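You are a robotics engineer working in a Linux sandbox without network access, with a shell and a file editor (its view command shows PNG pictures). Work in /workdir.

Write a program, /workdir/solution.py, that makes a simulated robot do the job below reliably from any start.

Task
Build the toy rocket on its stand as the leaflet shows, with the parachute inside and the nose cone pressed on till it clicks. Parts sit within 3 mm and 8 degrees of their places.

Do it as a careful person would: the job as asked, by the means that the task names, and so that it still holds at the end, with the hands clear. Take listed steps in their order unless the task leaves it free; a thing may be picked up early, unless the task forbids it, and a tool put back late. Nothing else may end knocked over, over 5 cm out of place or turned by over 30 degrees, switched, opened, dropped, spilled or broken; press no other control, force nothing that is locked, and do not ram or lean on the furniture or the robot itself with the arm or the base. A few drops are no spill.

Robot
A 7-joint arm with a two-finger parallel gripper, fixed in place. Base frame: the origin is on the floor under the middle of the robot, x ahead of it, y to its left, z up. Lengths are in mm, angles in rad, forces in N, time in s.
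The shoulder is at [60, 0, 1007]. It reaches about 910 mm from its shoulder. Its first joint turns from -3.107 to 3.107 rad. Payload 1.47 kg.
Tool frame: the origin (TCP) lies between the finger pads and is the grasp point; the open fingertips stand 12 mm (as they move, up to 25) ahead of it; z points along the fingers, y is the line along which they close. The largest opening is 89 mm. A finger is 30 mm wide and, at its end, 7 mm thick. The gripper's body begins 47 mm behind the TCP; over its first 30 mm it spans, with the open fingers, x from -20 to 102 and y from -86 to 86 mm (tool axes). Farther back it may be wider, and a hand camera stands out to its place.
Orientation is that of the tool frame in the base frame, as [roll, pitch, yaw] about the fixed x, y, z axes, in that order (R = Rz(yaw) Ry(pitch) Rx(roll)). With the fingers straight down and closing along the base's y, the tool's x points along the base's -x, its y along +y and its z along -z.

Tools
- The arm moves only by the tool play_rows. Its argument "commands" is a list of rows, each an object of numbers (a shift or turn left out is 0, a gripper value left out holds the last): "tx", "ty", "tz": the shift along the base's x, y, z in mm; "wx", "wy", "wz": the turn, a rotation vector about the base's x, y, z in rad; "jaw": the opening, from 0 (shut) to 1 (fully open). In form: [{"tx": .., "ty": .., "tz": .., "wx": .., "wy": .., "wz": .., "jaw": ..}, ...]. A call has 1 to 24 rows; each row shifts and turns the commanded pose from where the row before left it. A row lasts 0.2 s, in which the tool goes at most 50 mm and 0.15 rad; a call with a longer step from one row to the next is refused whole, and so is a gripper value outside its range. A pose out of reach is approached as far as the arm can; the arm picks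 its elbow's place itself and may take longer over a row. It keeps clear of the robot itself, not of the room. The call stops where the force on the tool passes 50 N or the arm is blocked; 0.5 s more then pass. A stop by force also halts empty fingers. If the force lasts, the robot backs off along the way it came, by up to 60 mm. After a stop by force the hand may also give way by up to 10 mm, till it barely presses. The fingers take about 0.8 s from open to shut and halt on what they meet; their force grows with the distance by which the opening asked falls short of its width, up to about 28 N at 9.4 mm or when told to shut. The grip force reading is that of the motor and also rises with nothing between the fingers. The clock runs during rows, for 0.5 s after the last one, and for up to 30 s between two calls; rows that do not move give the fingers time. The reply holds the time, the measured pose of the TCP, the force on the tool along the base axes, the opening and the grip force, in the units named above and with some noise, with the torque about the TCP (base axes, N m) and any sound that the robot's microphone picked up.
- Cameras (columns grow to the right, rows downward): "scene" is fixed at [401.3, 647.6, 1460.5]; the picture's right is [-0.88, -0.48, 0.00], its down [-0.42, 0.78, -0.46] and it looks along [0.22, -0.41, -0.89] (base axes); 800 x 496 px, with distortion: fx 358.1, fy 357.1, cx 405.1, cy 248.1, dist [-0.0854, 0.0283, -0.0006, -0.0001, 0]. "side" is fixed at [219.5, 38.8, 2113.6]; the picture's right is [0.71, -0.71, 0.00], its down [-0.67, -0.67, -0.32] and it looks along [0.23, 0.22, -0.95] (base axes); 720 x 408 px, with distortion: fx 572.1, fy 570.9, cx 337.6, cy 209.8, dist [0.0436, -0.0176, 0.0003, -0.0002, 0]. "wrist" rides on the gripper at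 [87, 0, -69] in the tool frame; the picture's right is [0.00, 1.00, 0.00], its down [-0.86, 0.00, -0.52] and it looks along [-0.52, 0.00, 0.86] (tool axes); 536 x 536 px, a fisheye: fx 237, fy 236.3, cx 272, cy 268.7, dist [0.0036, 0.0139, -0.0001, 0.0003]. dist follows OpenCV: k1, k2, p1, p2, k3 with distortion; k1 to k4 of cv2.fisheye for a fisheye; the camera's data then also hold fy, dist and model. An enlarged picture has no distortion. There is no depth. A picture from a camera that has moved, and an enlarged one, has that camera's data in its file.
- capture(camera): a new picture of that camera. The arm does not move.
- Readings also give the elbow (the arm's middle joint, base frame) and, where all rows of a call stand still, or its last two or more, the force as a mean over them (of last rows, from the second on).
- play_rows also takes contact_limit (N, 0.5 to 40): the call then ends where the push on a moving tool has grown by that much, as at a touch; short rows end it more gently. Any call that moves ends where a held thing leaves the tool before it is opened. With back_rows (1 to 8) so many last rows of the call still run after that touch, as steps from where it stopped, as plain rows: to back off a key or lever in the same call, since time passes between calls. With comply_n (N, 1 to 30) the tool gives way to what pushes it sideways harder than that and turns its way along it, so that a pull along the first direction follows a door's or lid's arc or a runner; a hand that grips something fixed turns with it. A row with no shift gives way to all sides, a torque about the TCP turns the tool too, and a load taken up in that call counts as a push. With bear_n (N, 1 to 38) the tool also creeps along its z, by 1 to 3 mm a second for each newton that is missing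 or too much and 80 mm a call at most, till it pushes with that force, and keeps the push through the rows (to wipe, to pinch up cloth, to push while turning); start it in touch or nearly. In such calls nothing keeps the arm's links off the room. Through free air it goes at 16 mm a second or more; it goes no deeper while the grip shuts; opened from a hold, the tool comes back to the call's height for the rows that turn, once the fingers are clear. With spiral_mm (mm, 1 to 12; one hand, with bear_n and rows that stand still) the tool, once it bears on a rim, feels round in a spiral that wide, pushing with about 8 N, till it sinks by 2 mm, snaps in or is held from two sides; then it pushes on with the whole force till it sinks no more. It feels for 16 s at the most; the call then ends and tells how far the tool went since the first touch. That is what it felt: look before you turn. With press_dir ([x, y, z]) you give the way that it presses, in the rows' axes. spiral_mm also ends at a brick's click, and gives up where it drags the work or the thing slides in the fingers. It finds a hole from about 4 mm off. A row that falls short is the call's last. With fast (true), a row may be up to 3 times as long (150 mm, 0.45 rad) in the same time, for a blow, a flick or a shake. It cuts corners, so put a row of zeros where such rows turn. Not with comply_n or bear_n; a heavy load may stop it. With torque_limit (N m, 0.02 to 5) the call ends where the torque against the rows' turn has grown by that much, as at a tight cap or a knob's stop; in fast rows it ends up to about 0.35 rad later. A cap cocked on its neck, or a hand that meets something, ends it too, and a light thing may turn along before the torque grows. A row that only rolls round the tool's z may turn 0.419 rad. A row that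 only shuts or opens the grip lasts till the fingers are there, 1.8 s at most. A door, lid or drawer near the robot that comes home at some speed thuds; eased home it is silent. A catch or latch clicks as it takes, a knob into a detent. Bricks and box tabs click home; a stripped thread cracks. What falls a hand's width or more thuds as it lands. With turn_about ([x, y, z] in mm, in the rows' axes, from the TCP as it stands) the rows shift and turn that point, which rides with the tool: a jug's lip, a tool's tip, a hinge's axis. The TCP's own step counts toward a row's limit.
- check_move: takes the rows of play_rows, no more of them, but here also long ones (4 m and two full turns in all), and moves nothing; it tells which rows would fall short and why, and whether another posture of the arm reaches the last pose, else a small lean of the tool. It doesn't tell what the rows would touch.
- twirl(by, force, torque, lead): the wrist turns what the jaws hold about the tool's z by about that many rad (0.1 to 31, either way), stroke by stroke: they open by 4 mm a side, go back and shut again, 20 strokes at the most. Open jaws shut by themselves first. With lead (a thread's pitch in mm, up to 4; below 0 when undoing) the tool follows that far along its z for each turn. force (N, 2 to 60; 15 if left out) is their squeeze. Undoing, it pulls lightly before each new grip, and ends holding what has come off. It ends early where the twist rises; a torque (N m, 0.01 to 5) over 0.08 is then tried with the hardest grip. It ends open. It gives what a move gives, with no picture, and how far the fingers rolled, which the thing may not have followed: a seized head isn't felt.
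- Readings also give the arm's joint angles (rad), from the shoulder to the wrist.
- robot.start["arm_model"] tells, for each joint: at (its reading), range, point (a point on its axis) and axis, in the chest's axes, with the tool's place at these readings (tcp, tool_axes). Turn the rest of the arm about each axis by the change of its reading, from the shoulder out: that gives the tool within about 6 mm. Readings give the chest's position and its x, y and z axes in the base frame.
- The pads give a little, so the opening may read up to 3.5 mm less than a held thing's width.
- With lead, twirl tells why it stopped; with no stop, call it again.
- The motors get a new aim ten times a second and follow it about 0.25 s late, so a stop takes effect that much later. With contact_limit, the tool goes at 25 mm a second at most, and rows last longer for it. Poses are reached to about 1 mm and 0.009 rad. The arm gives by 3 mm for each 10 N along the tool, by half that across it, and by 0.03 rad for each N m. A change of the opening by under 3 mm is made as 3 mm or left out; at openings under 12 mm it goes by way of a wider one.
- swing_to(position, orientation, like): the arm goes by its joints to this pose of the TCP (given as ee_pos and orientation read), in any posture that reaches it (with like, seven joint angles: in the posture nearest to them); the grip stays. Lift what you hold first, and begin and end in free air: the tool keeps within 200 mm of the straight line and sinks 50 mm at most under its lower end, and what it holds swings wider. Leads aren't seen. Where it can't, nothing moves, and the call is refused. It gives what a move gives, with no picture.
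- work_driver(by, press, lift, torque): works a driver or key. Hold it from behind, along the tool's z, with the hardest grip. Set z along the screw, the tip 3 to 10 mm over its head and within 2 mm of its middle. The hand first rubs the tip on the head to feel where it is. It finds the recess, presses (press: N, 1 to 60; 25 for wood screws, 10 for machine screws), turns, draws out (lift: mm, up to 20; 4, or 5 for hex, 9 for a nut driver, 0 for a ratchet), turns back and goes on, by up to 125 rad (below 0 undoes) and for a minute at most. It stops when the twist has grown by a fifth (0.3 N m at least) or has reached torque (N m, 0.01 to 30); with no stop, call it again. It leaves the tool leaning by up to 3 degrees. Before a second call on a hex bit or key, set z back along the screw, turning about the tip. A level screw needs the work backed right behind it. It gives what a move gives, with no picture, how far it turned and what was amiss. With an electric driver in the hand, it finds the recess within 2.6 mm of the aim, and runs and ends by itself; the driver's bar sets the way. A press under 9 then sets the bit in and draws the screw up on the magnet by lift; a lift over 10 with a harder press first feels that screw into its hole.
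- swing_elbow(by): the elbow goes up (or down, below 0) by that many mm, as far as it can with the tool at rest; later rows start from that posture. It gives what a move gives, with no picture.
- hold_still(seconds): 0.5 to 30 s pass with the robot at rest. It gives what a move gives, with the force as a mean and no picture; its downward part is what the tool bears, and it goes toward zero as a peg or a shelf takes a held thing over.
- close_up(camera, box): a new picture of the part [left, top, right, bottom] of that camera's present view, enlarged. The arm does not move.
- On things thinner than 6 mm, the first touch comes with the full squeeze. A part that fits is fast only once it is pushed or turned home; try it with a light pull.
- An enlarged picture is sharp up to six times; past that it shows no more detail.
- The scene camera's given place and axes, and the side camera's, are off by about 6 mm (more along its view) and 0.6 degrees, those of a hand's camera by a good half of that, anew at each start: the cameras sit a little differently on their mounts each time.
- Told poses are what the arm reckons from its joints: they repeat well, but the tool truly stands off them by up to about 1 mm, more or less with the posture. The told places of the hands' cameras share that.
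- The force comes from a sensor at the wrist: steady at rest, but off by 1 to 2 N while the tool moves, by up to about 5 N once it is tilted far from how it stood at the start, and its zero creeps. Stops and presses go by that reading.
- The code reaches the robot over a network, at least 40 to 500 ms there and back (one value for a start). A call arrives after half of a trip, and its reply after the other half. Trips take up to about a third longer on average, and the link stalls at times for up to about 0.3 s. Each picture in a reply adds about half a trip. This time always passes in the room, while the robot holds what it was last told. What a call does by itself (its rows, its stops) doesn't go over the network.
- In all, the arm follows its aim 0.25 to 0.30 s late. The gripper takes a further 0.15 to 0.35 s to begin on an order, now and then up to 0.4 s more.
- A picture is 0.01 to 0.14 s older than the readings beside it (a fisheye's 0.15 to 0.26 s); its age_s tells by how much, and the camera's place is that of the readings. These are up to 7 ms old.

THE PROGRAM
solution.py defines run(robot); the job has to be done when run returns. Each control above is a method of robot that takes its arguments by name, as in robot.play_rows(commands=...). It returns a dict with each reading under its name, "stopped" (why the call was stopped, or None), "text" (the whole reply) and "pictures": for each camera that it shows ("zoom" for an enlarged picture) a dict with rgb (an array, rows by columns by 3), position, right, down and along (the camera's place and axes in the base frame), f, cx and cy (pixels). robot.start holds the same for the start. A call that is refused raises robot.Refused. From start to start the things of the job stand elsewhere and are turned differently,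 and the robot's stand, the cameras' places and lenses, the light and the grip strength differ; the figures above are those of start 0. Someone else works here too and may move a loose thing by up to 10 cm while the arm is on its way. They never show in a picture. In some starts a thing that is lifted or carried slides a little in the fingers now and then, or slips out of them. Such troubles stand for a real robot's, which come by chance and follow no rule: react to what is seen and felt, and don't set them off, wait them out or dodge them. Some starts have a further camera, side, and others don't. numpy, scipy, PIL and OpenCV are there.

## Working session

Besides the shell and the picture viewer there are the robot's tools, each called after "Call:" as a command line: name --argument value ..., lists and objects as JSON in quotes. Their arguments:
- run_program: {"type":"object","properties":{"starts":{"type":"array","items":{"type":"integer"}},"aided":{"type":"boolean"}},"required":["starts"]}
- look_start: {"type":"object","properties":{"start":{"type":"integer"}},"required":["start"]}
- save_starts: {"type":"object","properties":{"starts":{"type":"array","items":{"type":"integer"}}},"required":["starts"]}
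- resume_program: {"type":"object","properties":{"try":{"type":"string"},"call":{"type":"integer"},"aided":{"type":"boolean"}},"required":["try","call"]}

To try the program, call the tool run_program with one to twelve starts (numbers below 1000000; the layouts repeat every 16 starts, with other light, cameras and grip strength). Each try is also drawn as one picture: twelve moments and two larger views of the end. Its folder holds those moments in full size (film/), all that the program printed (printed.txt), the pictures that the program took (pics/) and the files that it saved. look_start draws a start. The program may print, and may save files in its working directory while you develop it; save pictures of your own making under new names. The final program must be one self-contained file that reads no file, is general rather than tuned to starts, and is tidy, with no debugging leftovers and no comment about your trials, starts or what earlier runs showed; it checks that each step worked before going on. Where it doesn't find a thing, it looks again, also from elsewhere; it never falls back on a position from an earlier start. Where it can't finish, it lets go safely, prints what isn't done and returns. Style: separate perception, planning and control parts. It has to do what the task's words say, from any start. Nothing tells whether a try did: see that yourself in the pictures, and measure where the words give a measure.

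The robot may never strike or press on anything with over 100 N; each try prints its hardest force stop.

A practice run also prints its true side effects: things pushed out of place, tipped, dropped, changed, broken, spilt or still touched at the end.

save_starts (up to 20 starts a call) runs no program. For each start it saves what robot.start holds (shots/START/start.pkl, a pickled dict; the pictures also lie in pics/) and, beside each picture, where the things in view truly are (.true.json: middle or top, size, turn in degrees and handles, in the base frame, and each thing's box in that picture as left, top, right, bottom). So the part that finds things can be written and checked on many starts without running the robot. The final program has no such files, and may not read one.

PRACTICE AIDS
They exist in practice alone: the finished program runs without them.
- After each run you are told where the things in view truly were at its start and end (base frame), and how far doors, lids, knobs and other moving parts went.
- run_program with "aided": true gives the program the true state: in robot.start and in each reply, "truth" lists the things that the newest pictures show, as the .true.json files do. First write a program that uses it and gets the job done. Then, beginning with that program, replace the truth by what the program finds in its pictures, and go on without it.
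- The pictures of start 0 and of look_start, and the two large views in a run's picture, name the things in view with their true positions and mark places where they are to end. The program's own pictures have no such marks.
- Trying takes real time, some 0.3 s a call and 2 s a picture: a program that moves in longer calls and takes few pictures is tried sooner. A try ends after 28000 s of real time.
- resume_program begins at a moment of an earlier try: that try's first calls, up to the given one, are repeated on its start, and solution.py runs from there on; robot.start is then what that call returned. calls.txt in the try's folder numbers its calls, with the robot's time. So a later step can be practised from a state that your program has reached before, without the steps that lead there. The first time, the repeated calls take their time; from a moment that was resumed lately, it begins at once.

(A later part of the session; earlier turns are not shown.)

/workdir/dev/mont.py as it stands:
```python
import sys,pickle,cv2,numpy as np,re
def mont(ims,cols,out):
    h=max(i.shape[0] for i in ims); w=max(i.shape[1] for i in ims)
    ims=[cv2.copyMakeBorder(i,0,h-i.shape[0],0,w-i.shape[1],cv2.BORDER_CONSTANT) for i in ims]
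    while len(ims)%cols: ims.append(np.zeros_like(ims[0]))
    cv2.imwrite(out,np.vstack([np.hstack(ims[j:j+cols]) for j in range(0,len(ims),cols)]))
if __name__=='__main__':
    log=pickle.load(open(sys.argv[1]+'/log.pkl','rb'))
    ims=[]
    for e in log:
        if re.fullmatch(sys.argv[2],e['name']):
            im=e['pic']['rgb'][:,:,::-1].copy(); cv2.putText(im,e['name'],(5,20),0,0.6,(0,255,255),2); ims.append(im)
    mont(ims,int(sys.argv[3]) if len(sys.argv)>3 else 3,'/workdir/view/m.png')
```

```bash
cd /workdir/dev; d=$(ls -d ../runs/019_start0); grep -n 'o019' $d/trace.txt | head; awk '/^#72 /,/^#96 /' $d/trace.txt | sed 's/ q \[[^]]*\]//' | cut -c1-220
```

```text
154:  held o019 fin share 0.84 slid [-0.04, -0.25, 6.82] turn [-0.001, 0.035, 0.001]
#72 t108 play_rows 1 [0.0, 0.0, 0.0]  [0.5855855855855856] -> [194.9, 604.5, 815.8] F [-0.2, 0.1, 0.2] w 52.1 | 
#73 t110 play_rows 5 [-0.2, -0.3, 45.0]   -> [194.5, 603.8, 858.5] F [0.1, -0.1, -0.5] w 52.1 | 
>> secure tail section
  height o015 tail section -0.1 share 0.95
>> advance fin tail section
>> fetch fin tail section
>> inspect fin holder
>> travel
#75 t112 play_rows 1 [0.0, 0.0, 0.0]  [1.0] -> [194.5, 603.9, 858.4] F [0.1, -0.2, -0.4] w 88.8 | 
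#76 t113 play_rows 5 [-0.0, 0.0, 25.0]   -> [194.7, 603.8, 884.0] F [-0.1, -0.3, -0.3] w 88.8 | 
#77 t116 swing_to 0 [0.0, 0.0, 0.0]   -> [568.4, 144.5, 890.1] F [-0.1, -0.7, 0.0] w 88.8 | 
  view o016 fin h 0.93/0.8
  fit o017 fin holder share 1.00 at [658.1, 170.4, 741.2] yaw 132.7 axis [-0.001, -0.0, 1.0] moved [-1.9, 0.4, 1.2]
  fit  fin share 0.48 at [726.6, 142.3, 753.3] yaw 127.6 axis [-0.001, 0.0, 1.0] moved [1.8, -3.0, -0.0]
  fit  fin share 0.55 at [677.0, 102.7, 753.2] yaw 132.7 axis [-0.001, 0.0, 1.0] moved [-0.8, 0.8, 0.0]
  fit  fin share 0.53 at [665.5, 205.7, 753.2] yaw 127.0 axis [-0.001, -0.0, 1.0] moved [-2.4, -1.3, -0.0]
  fit  fin share 0.86 at [621.4, 163.5, 753.2] yaw 133.5 axis [-0.001, -0.0, 1.0] moved [0.6, -0.1, 0.0]
  fit  fin share 0.98 at [590.5, 196.3, 753.2] yaw -47.0 axis [-0.002, -0.001, 1.0] moved [-0.9, 0.8, -0.0]
  fit  fin share 0.98 at [637.6, 239.7, 753.2] yaw -47.2 axis [-0.002, -0.0, 1.0] moved [-0.7, 0.8, -0.1]
  fit  fin share 1.00 at [647.6, 134.4, 753.2] yaw -47.2 axis [-0.001, -0.0, 1.0] moved [-0.7, 0.6, 0.0]
  fit  fin share 0.94 at [694.7, 177.7, 753.2] yaw -46.9 axis [-0.001, 0.0, 1.0] moved [-0.7, 0.4, -0.0]
>> pick fin
>> travel
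#80 t120 play_rows 1 [0.0, 0.0, 0.0]  [0.2804054054054054] -> [569.1, 144.0, 890.0] F [-0.1, -1.0, 0.1] w 24.5 | 
#81 t122 swing_to 0 [0.0, 0.0, 0.0]   -> [718.3, 153.0, 861.4] F [0.2, -0.2, -0.2] w 24.5 | 
#82 t124 play_rows 6 [0.0, 0.0, -25.0]   -> [717.9, 153.0, 837.2] F [-0.0, -0.1, -0.0] w 24.5 | 
  fit o018 fin share 0.96 at [693.9, 177.0, 753.3] yaw -47.5 axis [-0.003, -0.001, 1.0] moved [-0.8, -0.7, 0.1]
#84 t125 play_rows 1 [-1.2, -1.0, 0.1]   -> [717.0, 152.1, 836.7] F [-0.4, -0.3, -0.1] w 24.5 | 
#85 t128 play_rows 10 [0.1, 0.0, -43.2] {'contact_limit': 6}  -> [716.6, 152.1, 794.3] F [0.0, 0.0, -0.1] w 24.5 | 
#86 t130 play_rows 1 [0.0, 0.0, 0.0]  [0.0] -> [716.6, 152.1, 794.0] F [0.0, -0.0, -0.1] w 2.9 | 
#87 t132 play_rows 6 [-0.1, -0.1, 30.0]   -> [716.4, 152.0, 823.9] F [0.0, -0.2, -0.3] w 2.9 | 
>> insert tail section
>> travel
#88 t134 play_rows 7 [0.0, 0.0, 125.0]   -> [716.6, 152.1, 948.9] F [-0.1, -0.3, -0.4] w 2.9 | 
#89 t136 swing_to 0 [0.0, 0.0, 0.0]   -> [191.1, 632.7, 949.5] F [-0.3, 0.0, -0.4] w 2.9 | 
#90 t138 play_rows 6 [-0.0, 0.0, -51.6]   -> [191.8, 634.4, 907.3] F [-0.2, -0.6, 11.8] w 2.9 | 
  held o019 fin share 0.84 slid [-0.04, -0.25, 6.82] turn [-0.001, 0.035, 0.001]
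  fit o020 tail section share 0.91 at [194.8, 605.3, 767.1] yaw 96.3 axis [-0.0, -0.006, 1.0] moved [-0.1, 0.5, -0.0]
#92 t140 play_rows 3 [-1.6, 18.7, 0.0]   -> [189.7, 650.4, 896.4] F [-0.2, -0.1, -0.3] w 0.0 | stopped in row 3: the held thing left the tool; the commanded pose is now the measured one
PRINT Trying again: the fin slipped out of the fingers
#93 t141 play_rows 5 [-0.1, 0.9, 30.0]   -> [189.4, 650.8, 903.9] F [-0.2, -0.5, -0.2] w 0.0 | stopped in row 1: the held thing left the tool; the commanded pose is now the measured one
>> advance fin tail section
>> fetch fin tail section
>> inspect fin holder
>> travel
#94 t143 play_rows 1 [0.0, 0.0, 0.0]  [1.0] -> [189.3, 650.7, 903.9] F [-0.2, -0.4, -0.4] w 88.3 | 
#95 t146 swing_to 0 [0.0, 0.0, 0.0]   -> [566.9, 145.4, 889.2] F [-0.1, -0.9, 0.1] w 88.3 | 
  view o021 fin h 0.96/0.9
  fit o022 fin holder share 1.00 at [658.0, 170.1, 741.3] yaw -47.4 axis [-0.002, -0.0, 1.0] moved [-0.1, -0.3, 0.1]
  fit  fin share 0.97 at [590.5, 196.1, 753.2] yaw -47.0 axis [-0.002, -0.001, 1.0] moved [-0.8, 0.8, -0.0]
  fit  fin share 0.97 at [637.8, 239.4, 753.2] yaw -47.4 axis [-0.002, -0.0, 1.0] moved [-0.6, 0.8, -0.0]
  fit  fin share 1.00 at [647.6, 134.0, 753.3] yaw -47.1 axis [-0.002, -0.0, 1.0] moved [-0.6, 0.5, 0.0]
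  fit  fin share 0.34 at [692.3, 173.9, 753.4] yaw -39.8 axis [-0.002, -0.0, 1.0] moved [-3.0, -3.0, -0.0]
>> pick fin
>> travel
#98 t150 play_rows 1 [0.0, 0.0, 0.0]  [0.2804054054054054] -> [566.6, 144.0, 890.3] F [-0.1, -0.9, 0.1] w 24.7 | 
#99 t153 swing_to 0 [0.0, 0.0, 0.0]   -> [660.4, 214.4, 862.0] F [0.0, -0.2, -0.4] w 24.7 | 
#100 t155 play_rows 6 [0.0, 0.0, -25.0]   -> [660.6, 214.2, 836.9] F [-0.2, -0.2, -0.1] w 24.7 | 
  fit o023 fin share 0.99 at [636.8, 239.3, 753.2] yaw -47.6 axis [-0.002, -0.003, 1.0] moved [-1.0, -0.2, -0.0]
#102 t156 play_rows 1 [-1.1, -0.5, -0.1]   -> [659.8, 213.9, 837.0] F [-0.2, -0.2, 0.1] w 24.7 | 
#103 t158 play_rows 10 [0.1, 0.1, -43.2] {'contact_limit': 6}  -> [659.8, 214.0, 793.3] F [-0.3, -0.4, 0.0] w 24.7 | 
#104 t160 play_rows 1 [0.0, 0.0, 0.0]  [0.0] -> [659.8, 214.0, 793.5] F [-0.2, -0.4, -0.1] w 2.9 | 
#105 t162 play_rows 6 [-0.1, -0.1, 30.0]   -> [659.4, 214.3, 823.9] F [-0.2, -0.3, -0.3] w 2.9 | 
>> insert tail section
>> travel
#106 t164 play_rows 6 [0.0, -0.0, 100.0]   -> [659.3, 214.0, 923.1] F [-0.2, 0.0, -0.3] w 2.9 | 
#107 t167 swing_to 0 [0.0, 0.0, 0.0]   -> [201.5, 541.2, 923.6] F [-0.3, -0.3, -0.3] w 2.9 | 
#108 t169 play_rows 6 [0.0, 0.0, -27.9]   -> [202.0, 540.7, 895.6] F [-0.3, -0.3, -0.4] w 2.9 | 
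  held o024 fin share 0.91 slid [-0.06, 0.02, 0.18] turn [0.0, 0.009, 0.0]
  fit o025 tail section share 0.97 at [194.8, 605.2, 767.5] yaw 96.5 axis [0.0, -0.006, 1.0] moved [-0.0, -0.0, 0.4]
#110 t170 play_rows 3 [-1.9, 17.9, 0.0]   -> [199.5, 559.0, 896.4] F [0.5, -0.2, -0.5] w 2.9 | 
#111 t172 play_rows 7 [0.0, 0.0, -29.5]   -> [199.6, 558.9, 866.5] F [-0.3, -0.2, -0.2] w 2.9 | 
#112 t174 play_rows 3 [0.3, -0.1, 0.5]   -> [199.6, 559.0, 866.6] F [-0.3, -0.2, -0.1] w 2.9 | 
#113 t175 play_rows 3 [0.3, -0.1, -0.5]   -> [200.8, 558.5, 866.6] F [-0.3, -0.3, -0.2] w 2.9 | 
#114 t176 play_rows 3 [-0.5, 0.2, 0.5]   -> [200.8, 558.5, 866.6] F [-0.4, -0.3, -0.2] w 2.9 | 
#115 t178 play_rows 3 [-0.5, 0.2, -0.5]   -> [199.6, 558.8, 866.8] F [-0.1, -0.5, -0.5] w 2.9 | 
PRINT   inside -3.3 [-0.41 -0.38] [0. 0. 0.]
#116 t179 play_rows 5 [-0.0, 0.0, -3.3]   -> [199.7, 558.9, 863.5] F [-0.2, -0.5, -0.5] w 2.9 | 
PRINT   inside 0.0 [-0.48 -0.27] [ 0.  -0.1 -0.1]
#117 t180 play_rows 3 [-0.0, 0.0, -1.3]   -> [199.6, 558.9, 861.6] F [-0.3, -0.6, -0.7] w 2.9 | 
PRINT   inside 1.9 [-0.47 -0.37] [ 0.1 -0.2 -0.3]
#118 t182 play_rows 3 [-0.0, -0.0, -1.3]   -> [199.9, 558.9, 860.7] F [0.0, -1.2, -0.1] w 2.9 | 
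PRINT   inside 2.9 [-0.39 -0.04] [0.8 0.1 0.4]
#119 t183 play_rows 3 [0.0, -0.1, -1.3]   -> [199.6, 558.8, 859.0] F [-0.2, -0.8, -0.3] w 2.9 | 
PRINT   inside 4.5 [-0.36 -0.39] [ 0.4 -0.1  0.1]
#120 t187 play_rows 18 [0.0, 0.0, -47.0] {'contact_limit': 6}  -> [199.9, 558.5, 812.7] F [-0.4, -0.2, -0.3] w 2.9 | 
PRINT   press 1.18 [-0.2  0.3  0.2]
#121 t189 play_rows 4 [-0.0, 0.0, -2.0]   -> [200.1, 558.6, 811.3] F [-0.2, -0.9, 1.4] w 2.9 | 
PRINT   press -0.15 [-0.1 -0.5  1.8]
#122 t190 play_rows 4 [-0.0, -0.1, -2.0]   -> [200.2, 558.6, 811.2] F [-0.8, -3.3, 5.7] w 2.9 | 
PRINT   press -0.25 [-0.6 -2.8  6.2]
#123 t192 play_rows 2 [0.0, 0.0, 2.3]   -> [200.1, 558.5, 811.3] F [-0.2, -0.4, 0.8] w 2.9 | 
PRINT fin left -0.25 planned 0.0
#124 t193 play_rows 1 [0.0, 0.0, 0.0]  [0.14527027027027029] -> [199.8, 558.6, 811.1] F [-0.1, -0.7, 0.1] w 12.7 | 
#125 t194 play_rows 5 [-0.1, 0.1, 45.0]   -> [199.3, 559.4, 856.2] F [0.0, -0.5, -0.5] w 12.7 | 
>> secure fin
  height o026 fin -0.8 share 1.00
>> advance fin tail section
>> fetch fin tail section
>> inspect fin holder
>> travel
#127 t197 play_rows 1 [0.0, 0.0, 0.0]  [1.0] -> [199.6, 559.2, 856.0] F [0.0, -0.6, -0.5] w 88.3 | 
#128 t198 play_rows 5 [0.0, -0.0, 25.0]   -> [199.4, 559.1, 881.3] F [0.1, -0.5, -0.2] w 88.3 | 
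#129 t201 swing_to 0 [0.0, 0.0, 0.0]   -> [566.8, 145.3, 889.8] F [-0.3, -1.1, -0.1] w 88.3 | 
  view o027 fin h 0.96/0.9
  fit o028 fin holder share 1.00 at [657.7, 170.1, 741.3] yaw -47.4 axis [-0.002, -0.0, 1.0] moved [-0.4, 0.0, -0.0]
  fit  fin share 1.00 at [590.3, 196.1, 753.1] yaw -47.2 axis [-0.003, -0.001, 1.0] moved [-0.7, 0.8, -0.0]
  fit  fin share 0.21 at [639.1, 233.6, 753.2] yaw -45.4 axis [-0.002, -0.0, 1.0] moved [1.0, -5.1, -0.0]
  fit  fin share 0.99 at [647.3, 134.1, 753.2] yaw -47.3 axis [-0.002, -0.0, 1.0] moved [-0.5, 0.5, 0.0]
  fit  fin share 0.33 at [693.4, 176.0, 753.3] yaw -44.0 axis [-0.002, -0.0, 1.0] moved [-1.5, -0.9, -0.0]
>> pick fin
>> travel
#132 t205 play_rows 1 [0.0, 0.0, 0.0]  [0.2804054054054054] -> [566.5, 143.9, 889.7] F [-0.3, -1.1, -0.2] w 25.2 | 
#133 t207 swing_to 0 [0.0, 0.0, 0.0]   -> [670.4, 108.5, 861.9] F [-0.2, -0.4, -0.2] w 25.2 | 
#134 t209 play_rows 6 [0.0, -0.0, -25.0]   -> [669.9, 108.7, 836.9] F [-0.0, -0.4, -0.3] w 25.2 | 
  fit o029 fin share 0.90 at [646.6, 133.6, 753.2] yaw -47.2 axis [-0.001, 0.001, 1.0] moved [-0.7, -0.4, -0.1]
#136 t210 play_rows 1 [-0.6, -0.3, -0.1]   -> [670.0, 108.7, 837.1] F [-0.1, -0.3, -0.3] w 25.2 | 
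#137 t213 play_rows 10 [0.0, -0.0, -43.2] {'contact_limit': 6}  -> [669.4, 108.6, 793.7] F [-0.2, -0.3, -0.2] w 25.2 | 
#138 t214 play_rows 1 [0.0, 0.0, 0.0]  [0.0] -> [669.4, 108.6, 793.6] F [-0.2, -0.4, -0.2] w 2.9 | 
#139 t216 play_rows 6 [0.0, 0.0, 30.0]   -> [669.3, 108.7, 824.2] F [0.2, -0.5, -0.4] w 3.1 | 
>> insert tail section
>> travel
#140 t218 play_rows 6 [0.0, -0.0, 100.0]   -> [669.3, 109.0, 923.9] F [-0.3, -0.4, -0.7] w 2.9 | 
#141 t220 swing_to 0 [0.0, 0.0, 0.0]   -> [493.7, 450.3, 923.8] F [-5.8, 6.3, -1.7] w 0.0 | heard: thud stopped: the held thing left the tool; the commanded pose is now the measured one
  swing wanted [1.3, 0.6, 0.0, 1.4, 0.0, 1.2, 1.2] got [0.8, 0.6, 0.0, 1.4, 0.0, 1.2, 1.1]
PRINT Trying again: the fin slipped out of the fingers
#142 t222 play_rows 5 [0.5, -0.4, 30.0]   -> [501.4, 442.0, 953.4] F [-0.1, -0.2, -0.3] w 0.0 | 
>> advance fin tail section
>> fetch fin tail section
>> inspect fin holder
>> travel
#143 t224 play_rows 1 [0.0, 0.0, 0.0]  [1.0] -> [501.4, 442.0, 953.2] F [-0.1, -0.3, -0.4] w 88.8 | 
#144 t226 swing_to 0 [0.0, 0.0, 0.0]   -> [566.0, 143.4, 890.3] F [-0.2, -0.6, -0.2] w 88.8 | 
  view o030 fin h 0.96/1.0 fin -0.02/0.8
  fit o031 fin holder share 1.00 at [657.0, 169.8, 741.0] yaw -47.4 axis [-0.003, -0.0, 1.0] moved [-0.6, -0.3, -0.2]
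  fit  fin share 0.97 at [589.6, 195.8, 752.9] yaw -47.4 axis [-0.003, -0.001, 1.0] moved [-0.6, 0.8, -0.0]
  fit  fin share 0.24 at [638.8, 233.7, 753.0] yaw -48.7 axis [-0.003, -0.0, 1.0] moved [1.5, -4.7, -0.0]
  fit  fin share 0.69 at [646.7, 134.1, 753.0] yaw -47.9 axis [-0.003, -0.0, 1.0] moved [-0.4, 0.9, -0.0]
  fit  fin share 0.29 at [692.1, 175.2, 753.1] yaw -41.9 axis [-0.003, -0.001, 1.0] moved [-2.2, -1.4, -0.0]
>> locate fin
  view o032 fin h 0.97/1.0 fin -0.02/0.8
  search fin 0.02L[585.0, 191.0] 0.01L[585.0, 186.0] -0.01U[570.0, 180.0]
>> travel
#148 t229 swing_to 0 [0.0, 0.0, 0.0]   -> [439.9, 200.1, 1050.1] F [-0.5, -1.5, 0.5] w 88.8 | 
  view o033 fin h 0.92/0.9 fin -0.02/1.0 nose  -0.05/0.0 body  0.58/1.0
  search fin 0.55L[280.0, 844.0] 0.55L[280.0, 841.0] 0.38U[290.0, 807.0]
>> travel
#150 t232 swing_to 0 [0.0, 0.0, 0.0]   -> [217.8, 598.5, 889.8] F [-0.6, -0.5, 0.1] w 88.8 | 
  fit o034 fin share 0.91 at [312.6, 832.7, 746.0] yaw 120.6 axis [-0.86, -0.51, -0.016] moved [-1.4, -3.0, 3.2]
>> pick fin
>> travel
#152 t236 play_rows 1 [0.0, 0.0, 0.0]  [0.2804054054054054] -> [215.7, 600.1, 890.1] F [-0.5, -0.6, 0.1] w 24.7 | 
#153 t237 play_rows 5 [0.0, 0.0, 21.8]   -> [216.7, 600.0, 911.8] F [-0.6, -0.9, 0.0] w 24.7 | 
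#154 t240 swing_to 0 [0.0, 0.0, 0.0]   -> [611.6, 172.0, 911.8] F [0.0, -0.5, -0.4] w 24.7 | 
#155 t243 play_rows 6 [0.0, 0.0, -75.0]   -> [612.5, 171.0, 837.2] F [-0.1, -0.4, -0.3] w 24.7 | 
  fit o035 fin share 0.89 at [589.8, 195.4, 752.8] yaw -47.3 axis [-0.002, 0.001, 1.0] moved [0.1, -0.5, -0.1]
#157 t244 play_rows 1 [0.2, -0.3, -0.0]   -> [612.8, 170.2, 837.1] F [-0.2, -0.5, -0.4] w 24.7 | 
#158 t247 play_rows 10 [0.1, -0.0, -43.2] {'contact_limit': 6}  -> [612.8, 170.0, 793.6] F [-0.2, -0.5, -0.3] w 24.7 | 
#159 t248 play_rows 1 [0.0, 0.0, 0.0]  [0.0] -> [612.9, 170.0, 793.7] F [-0.2, -0.5, -0.3] w 2.9 | 
#160 t250 play_rows 6 [-0.0, -0.0, 30.0]   -> [612.7, 169.9, 824.1] F [-0.1, -0.8, -0.5] w 2.9 | 
>> insert tail section
>> travel
#161 t252 play_rows 6 [0.0, 0.0, 100.0]   -> [613.0, 170.2, 924.1] F [-0.1, -0.6, -0.5] w 2.9 | 
#162 t255 swing_to 0 [0.0, 0.0, 0.0]   -> [222.3, 608.9, 923.9] F [-0.1, -0.7, -0.4] w 2.9 | 
#163 t256 play_rows 6 [0.0, 0.0, -26.3]   -> [223.2, 608.4, 897.6] F [-0.2, -0.4, -0.3] w 2.9 | 
  held o036 fin share 0.72 slid [0.02, 0.17, -0.65] turn [0.0, 0.007, -0.001]
  fit o037 tail section share 0.92 at [195.6, 604.7, 767.3] yaw 96.8 axis [-0.0, -0.004, 1.0] moved [0.8, -0.5, -0.1]
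#165 t258 play_rows 3 [18.6, 1.9, 0.0]   -> [242.1, 610.2, 897.4] F [-0.2, -0.5, -0.7] w 2.9 | 
#166 t260 play_rows 8 [0.0, 0.0, -30.8]   -> [241.9, 610.2, 866.7] F [0.0, -0.6, -0.6] w 2.9 | 
PRINT   inside -3.2 [0.02 0.36] [0. 0. 0.]
#167 t262 play_rows 5 [0.0, 0.0, -3.2]   -> [242.0, 610.2, 863.6] F [-0.4, -0.5, -0.4] w 2.9 | 
PRINT   inside -0.1 [0.12 0.34] [-0.4  0.1  0.2]
#168 t263 play_rows 3 [-0.1, -0.0, -1.3]   -> [242.1, 610.7, 863.6] F [-0.0, -0.4, 1.1] w 2.9 | 
PRINT   inside -0.1 [0.28 0.59] [-0.   0.3  1.7]
#169 t265 play_rows 3 [-0.0, 0.0, -1.3]   -> [242.4, 610.9, 863.4] F [0.0, -1.0, 3.4] w 2.9 | 
PRINT   inside 0.0 [0.52 0.76] [-0.  -0.4  4.1]
#170 t266 play_rows 3 [0.1, -0.5, -0.0]   -> [242.4, 609.3, 860.9] F [0.2, -0.3, 0.1] w 2.9 | 
PRINT   inside 2.6 [ 0.41 -0.96] [0.2 0.3 0.7]
#171 t267 play_rows 3 [0.0, 0.0, -1.3]   -> [242.5, 609.2, 859.7] F [-0.2, -0.6, -0.4] w 2.9 | 
PRINT   inside 3.8 [ 0.5  -0.99] [-0.2  0.   0.3]
#172 t268 play_rows 3 [-0.0, 0.0, -1.3]   -> [242.3, 609.4, 858.3] F [-0.1, -0.4, -0.3] w 2.9 | 
PRINT   inside 5.2 [ 0.32 -0.78] [-0.1  0.2  0.3]
#173 t273 play_rows 18 [0.0, 0.0, -46.3] {'contact_limit': 6}  -> [242.0, 609.8, 812.0] F [-0.1, -0.2, -0.3] w 2.9 | 
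PRINT   press 0.51 [-0.1  0.4  0.4]
#174 t274 play_rows 4 [-0.0, 0.1, -2.0]   -> [242.0, 610.2, 811.4] F [-0.2, -0.9, 2.3] w 2.9 | 
PRINT   press -0.02 [-0.2 -0.3  2.9]
#175 t276 play_rows 4 [-0.0, -0.1, -2.0]   -> [242.0, 610.5, 811.4] F [-0.5, -2.2, 4.7] w 2.9 | 
PRINT   press 0.04 [-0.5 -1.6  5.3]
#176 t277 play_rows 1 [0.0, 0.0, 1.9]   -> [242.0, 610.4, 811.4] F [-0.7, -0.3, 3.1] w 2.9 | 
PRINT fin left 0.04 planned 0.0
#177 t278 play_rows 1 [0.0, 0.0, 0.0]  [0.14527027027027029] -> [242.0, 609.7, 809.4] F [-0.2, -0.4, 0.9] w 12.7 | 
#178 t280 play_rows 5 [0.3, -0.1, 45.0]   -> [242.6, 609.5, 854.9] F [-0.1, -0.4, -0.2] w 12.7 | 
>> secure fin
  height o038 fin 2.9 share 0.70
>> advance fin tail section
>> fetch fin tail section
>> inspect fin holder
>> travel
#180 t282 play_rows 1 [0.0, 0.0, 0.0]  [1.0] -> [242.5, 609.6, 855.0] F [-0.0, -0.4, -0.1] w 88.8 | 
#181 t284 play_rows 5 [0.0, 0.0, 25.0]   -> [242.9, 609.4, 880.4] F [-0.1, -0.6, -0.3] w 88.8 | 
#182 t286 swing_to 0 [0.0, 0.0, 0.0]   -> [565.2, 143.0, 890.4] F [-0.1, -1.0, 0.0] w 88.8 | 
  view o039 fin h 0.97/1.0
  fit o040 fin holder share 1.00 at [657.7, 170.3, 741.2] yaw -47.4 axis [-0.003, -0.0, 1.0] moved [0.7, 0.5, 0.2]
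  fit  fin share 0.26 at [591.2, 195.3, 753.0] yaw -47.3 axis [-0.003, -0.0, 1.0] moved [0.2, -0.3, -0.0]
  fit  fin share 0.16 at [639.0, 240.5, 753.2] yaw -51.5 axis [-0.003, -0.0, 1.0] moved [0.8, 1.6, -0.0]
  fit  fin share 0.62 at [646.9, 134.2, 753.2] yaw -46.8 axis [-0.003, -0.0, 1.0] moved [-0.9, 0.5, -0.0]
  fit  fin share 0.30 at [692.6, 175.6, 753.3] yaw -41.7 axis [-0.003, -0.001, 1.0] moved [-2.3, -1.4, -0.0]
>> inspect fin
>> travel
#185 t290 swing_to 0 [0.0, 0.0, 0.0]   -> [218.0, 599.1, 889.7] F [-0.7, -0.9, -0.1] w 88.8 | 
  view o041 fin 0.86/1.0 fin -0.50/0.0 stand 0.92/0.5 nose  -0.50/0.0 parac 0.67/1.0 body  0.59/1.0
  fit o042 fin share 0.94 at [312.6, 832.2, 747.0] yaw 120.7 axis [-0.86, -0.511, -0.014] moved [0.1, -0.6, 1.0]
PRINT Trying again: there is no way to grip the fin
#188 t293 play_rows 5 [-2.2, -8.6, 28.7]   -> [213.5, 591.3, 918.5] F [-0.5, -1.0, 0.1] w 88.8 | 
>> advance fin tail section
>> fetch fin tail section
>> inspect fin holder
>> travel
#189 t295 swing_to 0 [0.0, 0.0, 0.0]   -> [566.2, 143.8, 889.9] F [-0.2, -0.7, 0.0] w 88.8 | 
  view o043 fin h 0.97/1.0
  fit o044 fin holder share 1.00 at [657.5, 169.6, 741.2] yaw -47.5 axis [-0.004, -0.0, 1.0] moved [-0.2, -0.6, -0.0]
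  fit  fin share 0.27 at [590.0, 196.2, 753.0] yaw -47.7 axis [-0.004, -0.0, 1.0] moved [-0.8, 1.2, -0.0]
  fit  fin share 0.20 at [638.3, 232.7, 753.2] yaw -42.5 axis [-0.004, -0.001, 1.0] moved [0.4, -5.6, -0.0]
  fit  fin share 0.58 at [647.0, 133.7, 753.2] yaw -47.2 axis [-0.004, -0.0, 1.0] moved [-0.6, 0.6, -0.0]
  fit  fin share 0.29 at [692.8, 174.8, 753.4] yaw -41.9 axis [-0.004, -0.001, 1.0] moved [-1.9, -1.6, -0.0]
>> inspect fin
>> travel
#192 t297 swing_to 0 [0.0, 0.0, 0.0]   -> [215.4, 600.1, 890.1] F [-0.3, -0.9, 0.0] w 88.8 | 
  view o045 fin 0.86/1.0 fin -0.50/0.0 stand 0.93/0.5 nose  -0.50/0.0 parac 0.66/1.0 body  0.58/1.0
  fit o046 fin share 0.97 at [312.4, 831.5, 747.7] yaw 120.6 axis [-0.86, -0.51, -0.013] moved [-0.2, -0.7, 0.7]
PRINT Trying again: there is no way to grip the fin
#195 t300 play_rows 4 [-2.2, -8.6, 28.7]   -> [214.1, 591.7, 919.0] F [-0.3, -0.6, -0.3] w 88.8 | 
>> advance fin tail section
>> fetch fin tail section
>> inspect fin holder
>> travel
#196 t302 swing_to 0 [0.0, 0.0, 0.0]   -> [566.1, 144.2, 890.0] F [-0.2, -0.8, -0.2] w 88.8 | 
  view o047 fin h 0.97/1.0
  fit o048 fin holder share 1.00 at [657.7, 169.6, 741.1] yaw -47.4 axis [-0.004, -0.0, 1.0] moved [0.2, -0.1, -0.1]
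  fit  fin share 0.40 at [587.1, 199.4, 752.9] yaw -47.5 axis [-0.004, -0.0, 1.0] moved [-3.9, 4.6, 0.0]
  fit  fin share 0.21 at [639.2, 233.8, 753.1] yaw -47.7 axis [-0.004, -0.0, 1.0] moved [1.1, -4.4, -0.0]
  fit  fin share 0.65 at [647.3, 134.0, 753.1] yaw -47.8 axis [-0.004, -0.0, 1.0] moved [-0.5, 1.0, -0.0]
  fit  fin share 0.31 at [693.6, 174.6, 753.3] yaw -42.9 axis [-0.004, -0.001, 1.0] moved [-1.3, -1.7, -0.0]
>> inspect fin
>> travel
#199 t305 swing_to 0 [0.0, 0.0, 0.0]   -> [214.9, 601.6, 890.2] F [-0.3, -0.4, 0.2] w 88.8 | 
  view o049 fin 0.85/1.0 fin -0.50/0.0 stand 0.93/0.5 nose  -0.50/0.0 parac 0.67/1.0 body  0.60/1.0
  fit o050 fin share 0.93 at [312.6, 830.9, 748.2] yaw 120.7 axis [-0.86, -0.511, -0.013] moved [0.2, -0.6, 0.5]
PRINT Trying again: there is no way to grip the fin
#202 t308 play_rows 4 [-2.2, -8.6, 28.7]   -> [213.9, 591.7, 918.6] F [-0.4, -0.7, 0.1] w 88.8 | 
>> advance fin tail section
>> fetch fin tail section
>> inspect fin holder
>> travel
#203 t311 swing_to 0 [0.0, 0.0, 0.0]   -> [566.7, 144.9, 890.5] F [-0.3, -0.9, -0.2] w 88.8 | 
  view o051 fin h 0.97/1.0
  fit o052 fin holder share 1.00 at [657.2, 169.7, 740.9] yaw -47.4 axis [-0.004, -0.0, 1.0] moved [-0.5, 0.2, -0.2]
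  fit  fin share 0.34 at [590.2, 195.6, 752.7] yaw -47.4 axis [-0.004, 0.0, 1.0] moved [-0.3, 0.6, -0.0]
  fit  fin share 0.25 at [638.7, 236.3, 752.9] yaw -50.1 axis [-0.004, -0.0, 1.0] moved [1.0, -2.0, -0.0]
  fit  fin share 0.69 at [646.9, 134.0, 752.9] yaw -47.7 axis [-0.004, 0.0, 1.0] moved [-0.4, 0.8, -0.0]
  fit  fin share 0.29 at [693.0, 175.0, 753.1] yaw -43.7 axis [-0.004, -0.001, 1.0] moved [-1.4, -1.4, -0.0]
>> inspect fin
>> travel
#206 t314 swing_to 0 [0.0, 0.0, 0.0]   -> [215.2, 602.3, 889.8] F [-0.5, -0.9, 0.1] w 88.8 | 
  view o053 fin 0.85/1.0 fin -0.50/0.0 stand 0.93/0.5 nose  -0.50/0.0 parac 0.65/1.0 body  0.59/1.0
  fit o054 fin share 0.95 at [311.6, 830.9, 748.3] yaw 120.8 axis [-0.858, -0.513, -0.012] moved [-1.0, -0.0, 0.1]
PRINT Trying again: there is no way to grip the fin
#209 t317 play_rows 4 [-2.2, -8.6, 28.7]   -> [214.5, 591.1, 918.5] F [-0.5, -0.9, -0.3] w 88.8 | 
>> advance fin tail section
>> fetch fin tail section
>> inspect fin holder
>> travel
#210 t320 swing_to 0 [0.0, 0.0, 0.0]   -> [565.9, 145.1, 889.5] F [-0.4, -0.9, -0.1] w 88.8 | 
  view o055 fin h 0.97/1.0
  fit o056 fin holder share 1.00 at [657.4, 169.8, 741.1] yaw -47.4 axis [-0.005, -0.001, 1.0] moved [0.1, 0.1, 0.2]
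  fit  fin share 0.36 at [591.6, 194.4, 752.8] yaw -47.6 axis [-0.004, -0.0, 1.0] moved [1.0, -0.7, -0.0]
  fit  fin share 0.16 at [638.5, 236.2, 753.1] yaw -49.3 axis [-0.005, -0.0, 1.0] moved [0.7, -2.2, -0.0]
  fit  fin share 0.66 at [646.9, 134.2, 753.0] yaw -47.6 axis [-0.004, -0.0, 1.0] moved [-0.5, 0.9, -0.0]
  fit  fin share 0.30 at [692.9, 175.4, 753.3] yaw -44.8 axis [-0.005, -0.001, 1.0] moved [-1.6, -1.2, 0.0]
>> inspect fin
>> travel
#213 t322 swing_to 0 [0.0, 0.0, 0.0]   -> [214.8, 602.0, 890.1] F [-0.3, -0.6, 0.2] w 88.8 | 
  view o057 fin 0.84/1.0 fin -0.50/0.0 stand 0.95/0.5 parac 0.66/1.0 body  0.58/1.0
  fit o058 fin share 0.90 at [312.0, 830.7, 748.6] yaw 120.5 axis [-0.861, -0.509, -0.018] moved [0.4, -0.1, 0.3]
PRINT Trying again: there is no way to grip the fin
#216 t325 play_rows 4 [-2.2, -8.6, 28.7]   -> [213.9, 591.7, 918.8] F [-0.5, -0.7, -0.1] w 88.8 | 
>> advance fin tail section
>> fetch fin tail section
>> inspect fin holder
>> travel
#217 t328 swing_to 0 [0.0, 0.0, 0.0]   -> [565.9, 143.6, 889.8] F [-0.3, -0.5, -0.1] w 88.8 | 
  view o059 fin h 0.97/1.0
  fit o060 fin holder share 1.00 at [657.3, 169.8, 741.0] yaw -47.5 axis [-0.005, -0.0, 1.0] moved [-0.0, -0.0, -0.1]
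  fit  fin share 0.29 at [590.3, 195.6, 752.7] yaw -47.4 axis [-0.005, -0.001, 1.0] moved [-0.3, 0.4, -0.0]
  fit  fin share 0.25 at [637.8, 233.1, 752.9] yaw -41.8 axis [-0.005, -0.001, 1.0] moved [-0.0, -5.3, -0.0]
  fit  fin share 0.64 at [646.6, 133.8, 752.9] yaw -46.7 axis [-0.005, -0.0, 1.0] moved [-0.8, 0.5, -0.0]
  fit  fin share 0.29 at [692.9, 174.9, 753.2] yaw -42.8 axis [-0.005, -0.001, 1.0] moved [-1.7, -1.5, -0.0]
>> inspect fin
>> travel
#220 t331 swing_to 0 [0.0, 0.0, 0.0]   -> [217.3, 599.6, 889.7] F [-0.8, -0.6, -0.1] w 88.8 | 
  view o061 fin 0.85/1.0 fin -0.50/0.0 stand 0.92/0.5 nose  -0.50/0.0 parac 0.67/1.0 body  0.61/1.0
  fit o062 fin share 0.94 at [311.9, 830.9, 748.4] yaw 120.7 axis [-0.86, -0.511, -0.011] moved [-0.1, 0.1, -0.2]
PRINT Trying again: there is no way to grip the fin
#223 t334 play_rows 4 [-2.2, -8.6, 28.7]   -> [213.7, 591.6, 918.8] F [-0.6, -0.3, -0.1] w 88.8 | 
>> advance fin tail section
>> fetch fin tail section
>> inspect fin holder
>> travel
#224 t337 swing_to 0 [0.0, 0.0, 0.0]   -> [566.2, 144.7, 890.0] F [-0.3, -0.6, 0.0] w 88.8 | 
  view o063 fin h 0.97/1.0
  fit o064 fin holder share 1.00 at [657.4, 169.8, 741.2] yaw -47.4 axis [-0.005, -0.001, 1.0] moved [0.0, 0.0, 0.2]
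  fit  fin share 0.34 at [590.3, 196.0, 752.9] yaw -47.6 axis [-0.005, -0.0, 1.0] moved [-0.4, 0.8, -0.0]
  fit  fin share 0.23 at [637.0, 235.5, 753.2] yaw -43.0 axis [-0.005, -0.001, 1.0] moved [-0.7, -2.9, -0.0]
  fit  fin share 0.69 at [645.5, 136.1, 753.1] yaw -47.9 axis [-0.005, -0.0, 1.0] moved [-2.0, 2.8, -0.0]
  fit  fin share 0.31 at [693.2, 175.1, 753.4] yaw -43.1 axis [-0.005, -0.001, 1.0] moved [-1.4, -1.4, -0.0]
>> inspect fin
>> travel
#227 t340 swing_to 0 [0.0, 0.0, 0.0]   -> [217.3, 600.0, 890.3] F [-0.5, -0.6, 0.0] w 88.8 | 
  view o065 fin 0.84/1.0 fin -0.40/0.0 stand 0.93/0.5 nose  -0.50/0.0 parac 0.67/1.0 body  0.60/1.0
  fit o066 fin share 0.94 at [312.1, 830.9, 748.4] yaw 120.7 axis [-0.859, -0.511, -0.009] moved [0.2, 0.0, 0.0]
PRINT Trying again: there is no way to grip the fin
#230 t344 play_rows 5 [-2.2, -8.6, 28.7]   -> [213.2, 592.2, 918.7] F [-0.4, -0.7, 0.0] w 88.8 | 
>> advance fin tail section
>> fetch fin tail section
>> inspect fin holder
>> travel
#231 t346 swing_to 0 [0.0, 0.0, 0.0]   -> [566.0, 143.4, 889.8] F [-0.2, -0.6, 0.0] w 88.8 | 
  view o067 fin h 0.97/1.0
  fit o068 fin holder share 1.00 at [657.6, 169.8, 741.3] yaw -47.4 axis [-0.005, -0.001, 1.0] moved [0.3, -0.0, 0.0]
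  fit  fin share 0.30 at [590.9, 195.4, 752.9] yaw -47.5 axis [-0.005, -0.001, 1.0] moved [0.0, 0.3, -0.0]
  fit  fin share 0.20 at [639.5, 234.9, 753.2] yaw -49.7 axis [-0.005, -0.001, 1.0] moved [1.5, -3.6, -0.0]
  fit  fin share 0.67 at [647.0, 134.0, 753.2] yaw -47.0 axis [-0.005, -0.001, 1.0] moved [-0.7, 0.7, -0.0]
  fit  fin share 0.33 at [694.2, 173.7, 753.5] yaw -42.7 axis [-0.005, -0.001, 1.0] moved [-0.6, -2.9, -0.0]
>> inspect fin
>> travel
#234 t349 swing_to 0 [0.0, 0.0, 0.0]   -> [217.1, 600.0, 889.8] F [-0.7, -0.8, -0.1] w 88.8 | 
  view o069 fin 0.85/1.0 fin -0.44/0.0 stand 0.94/0.5 nose  -0.50/0.0 parac 0.66/1.0 body  0.61/1.0
  fit o070 fin share 0.94 at [312.1, 830.9, 748.5] yaw 120.8 axis [-0.859, -0.512, -0.008] moved [-0.0, -0.0, 0.1]
PRINT Trying again: there is no way to grip the fin
PRINT Not done: there is no way to grip the fin
>> travel
#237 t353 swing_to 0 [0.0, 0.0, 0.0]   -> [169.4, 416.4, 1049.7] F [-0.6, -1.0, 0.5] w 88.8 | 
```

```bash
cd /workdir/dev; d=$(ls -d ../runs/019_start0); awk '/^#128 /,/^#143 /' $d/trace.txt | cut -c1-260; ls $d; 
```

```text
#128 t198 play_rows 5 [0.0, -0.0, 25.0]   -> [199.4, 559.1, 881.3] F [0.1, -0.5, -0.2] w 88.3 q [1.3, 0.4, 0.1, 1.7, -0.0, 1.0, -0.3] | 
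#129 t201 swing_to 0 [0.0, 0.0, 0.0]   -> [566.8, 145.3, 889.8] F [-0.3, -1.1, -0.1] w 88.3 q [0.3, 0.1, -0.0, 2.2, 0.0, 0.5, 0.0] | 
  view o027 fin h 0.96/0.9
  fit o028 fin holder share 1.00 at [657.7, 170.1, 741.3] yaw -47.4 axis [-0.002, -0.0, 1.0] moved [-0.4, 0.0, -0.0]
  fit  fin share 1.00 at [590.3, 196.1, 753.1] yaw -47.2 axis [-0.003, -0.001, 1.0] moved [-0.7, 0.8, -0.0]
  fit  fin share 0.21 at [639.1, 233.6, 753.2] yaw -45.4 axis [-0.002, -0.0, 1.0] moved [1.0, -5.1, -0.0]
  fit  fin share 0.99 at [647.3, 134.1, 753.2] yaw -47.3 axis [-0.002, -0.0, 1.0] moved [-0.5, 0.5, 0.0]
  fit  fin share 0.33 at [693.4, 176.0, 753.3] yaw -44.0 axis [-0.002, -0.0, 1.0] moved [-1.5, -0.9, -0.0]
>> pick fin
>> travel
#132 t205 play_rows 1 [0.0, 0.0, 0.0]  [0.2804054054054054] -> [566.5, 143.9, 889.7] F [-0.3, -1.1, -0.2] w 25.2 q [0.3, 0.1, -0.0, 2.2, 0.0, 0.5, -0.0] | 
#133 t207 swing_to 0 [0.0, 0.0, 0.0]   -> [670.4, 108.5, 861.9] F [-0.2, -0.4, -0.2] w 25.2 q [0.2, 0.6, -0.0, 1.5, 0.0, 1.0, 1.0] | 
#134 t209 play_rows 6 [0.0, -0.0, -25.0]   -> [669.9, 108.7, 836.9] F [-0.0, -0.4, -0.3] w 25.2 q [0.2, 0.6, -0.0, 1.5, 0.0, 1.0, 1.0] | 
  fit o029 fin share 0.90 at [646.6, 133.6, 753.2] yaw -47.2 axis [-0.001, 0.001, 1.0] moved [-0.7, -0.4, -0.1]
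#136 t210 play_rows 1 [-0.6, -0.3, -0.1]   -> [670.0, 108.7, 837.1] F [-0.1, -0.3, -0.3] w 25.2 q [0.2, 0.6, -0.0, 1.5, 0.0, 1.0, 1.0] | 
#137 t213 play_rows 10 [0.0, -0.0, -43.2] {'contact_limit': 6}  -> [669.4, 108.6, 793.7] F [-0.2, -0.3, -0.2] w 25.2 q [0.2, 0.7, -0.0, 1.6, 0.0, 0.9, 1.0] | 
#138 t214 play_rows 1 [0.0, 0.0, 0.0]  [0.0] -> [669.4, 108.6, 793.6] F [-0.2, -0.4, -0.2] w 2.9 q [0.2, 0.7, -0.0, 1.6, 0.0, 0.9, 1.0] | 
#139 t216 play_rows 6 [0.0, 0.0, 30.0]   -> [669.3, 108.7, 824.2] F [0.2, -0.5, -0.4] w 3.1 q [0.2, 0.7, -0.0, 1.5, 0.0, 0.9, 1.0] | 
>> insert tail section
>> travel
#140 t218 play_rows 6 [0.0, -0.0, 100.0]   -> [669.3, 109.0, 923.9] F [-0.3, -0.4, -0.7] w 2.9 q [0.2, 0.5, -0.0, 1.4, 0.0, 1.2, 1.0] | 
#141 t220 swing_to 0 [0.0, 0.0, 0.0]   -> [493.7, 450.3, 923.8] F [-5.8, 6.3, -1.7] w 0.0 q [0.8, 0.6, 0.0, 1.4, 0.0, 1.2, 1.1] | heard: thud stopped: the held thing left the tool; the commanded pose is now the measured one
  swing wanted [1.3, 0.6, 0.0, 1.4, 0.0, 1.2, 1.2] got [0.8, 0.6, 0.0, 1.4, 0.0, 1.2, 1.1]
PRINT Trying again: the fin slipped out of the fingers
#142 t222 play_rows 5 [0.5, -0.4, 30.0]   -> [501.4, 442.0, 953.4] F [-0.1, -0.2, -0.3] w 0.0 q [0.8, 0.6, 0.0, 1.3, 0.0, 1.3, 1.1] | 
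>> advance fin tail section
>> fetch fin tail section
>> inspect fin holder
>> travel
#143 t224 play_rows 1 [0.0, 0.0, 0.0]  [1.0] -> [501.4, 442.0, 953.2] F [-0.1, -0.3, -0.4] w 88.8 q [0.8, 0.6, 0.0, 1.3, 0.0, 1.3, 1.1] | 
calls.txt
film
film.png
o001.jpg
o001.pkl
o002.jpg
o002.pkl
o003.jpg
o003.pkl
o004.jpg
o004.pkl
o005.jpg
o005.pkl
o006.jpg
o006.pkl
o007.jpg
o007.pkl
o008.jpg
o008.pkl
o009.jpg
o009.pkl
o010.jpg
o010.pkl
o011.jpg
o011.pkl
o012.jpg
o012.pkl
o013.jpg
o013.pkl
o014.jpg
o014.pkl
o015.jpg
o015.pkl
o016.jpg
o016.pkl
o017.jpg
o017.pkl
o018.jpg
o018.pkl
o019.jpg
o019.pkl
o020.jpg
o020.pkl
o021.jpg
o021.pkl
o022.jpg
o022.pkl
o023.jpg
o023.pkl
o024.jpg
o024.pkl
o025.jpg
o025.pkl
o026.jpg
o026.pkl
o027.jpg
o027.pkl
o028.jpg
o028.pkl
o029.jpg
o029.pkl
o030.jpg
o030.pkl
o031.jpg
o031.pkl
o032.jpg
o032.pkl
o033.jpg
o033.pkl
o034.jpg
o034.pkl
o035.jpg
o035.pkl
o036.jpg
o036.pkl
o037.jpg
o037.pkl
o038.jpg
o038.pkl
o039.jpg
o039.pkl
o040.jpg
o040.pkl
o041.jpg
o041.pkl
o042.jpg
o042.pkl
o043.jpg
o043.pkl
o044.jpg
o044.pkl
o045.jpg
o045.pkl
o046.jpg
o046.pkl
o047.jpg
o047.pkl
o048.jpg
o048.pkl
o049.jpg
o049.pkl
o050.jpg
o050.pkl
o051.jpg
o051.pkl
o052.jpg
o052.pkl
o053.jpg
o053.pkl
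o054.jpg
o054.pkl
o055.jpg
o055.pkl
o056.jpg
o056.pkl
o057.jpg
o057.pkl
o058.jpg
o058.pkl
o059.jpg
o059.pkl
o060.jpg
o060.pkl
o061.jpg
o061.pkl
o062.jpg
o062.pkl
o063.jpg
o063.pkl
o064.jpg
o064.pkl
o065.jpg
o065.pkl
o066.jpg
o066.pkl
o067.jpg
o067.pkl
o068.jpg
o068.pkl
o069.jpg
o069.pkl
o070.jpg
o070.pkl
pics
printed.txt
solution.py
trace.txt
```

```bash
cd /workdir/dev; python3 ov.py 019_start0 19 20 24 2>&1 | tail -3; cat ov.py | head -20
```

```text
import sys,cv2,glob
from mont import mont
d=glob.glob(f'/workdir/runs/{sys.argv[1]}*')[0]
fs=[f'{d}/o{int(n):03d}.jpg' for n in sys.argv[2:]] or sorted(glob.glob(d+'/o*.jpg'))
ims=[cv2.imread(f) for f in fs]
mont(ims,min(3,len(ims)) if len(ims)<10 else 4,'/workdir/view/m.png')
```

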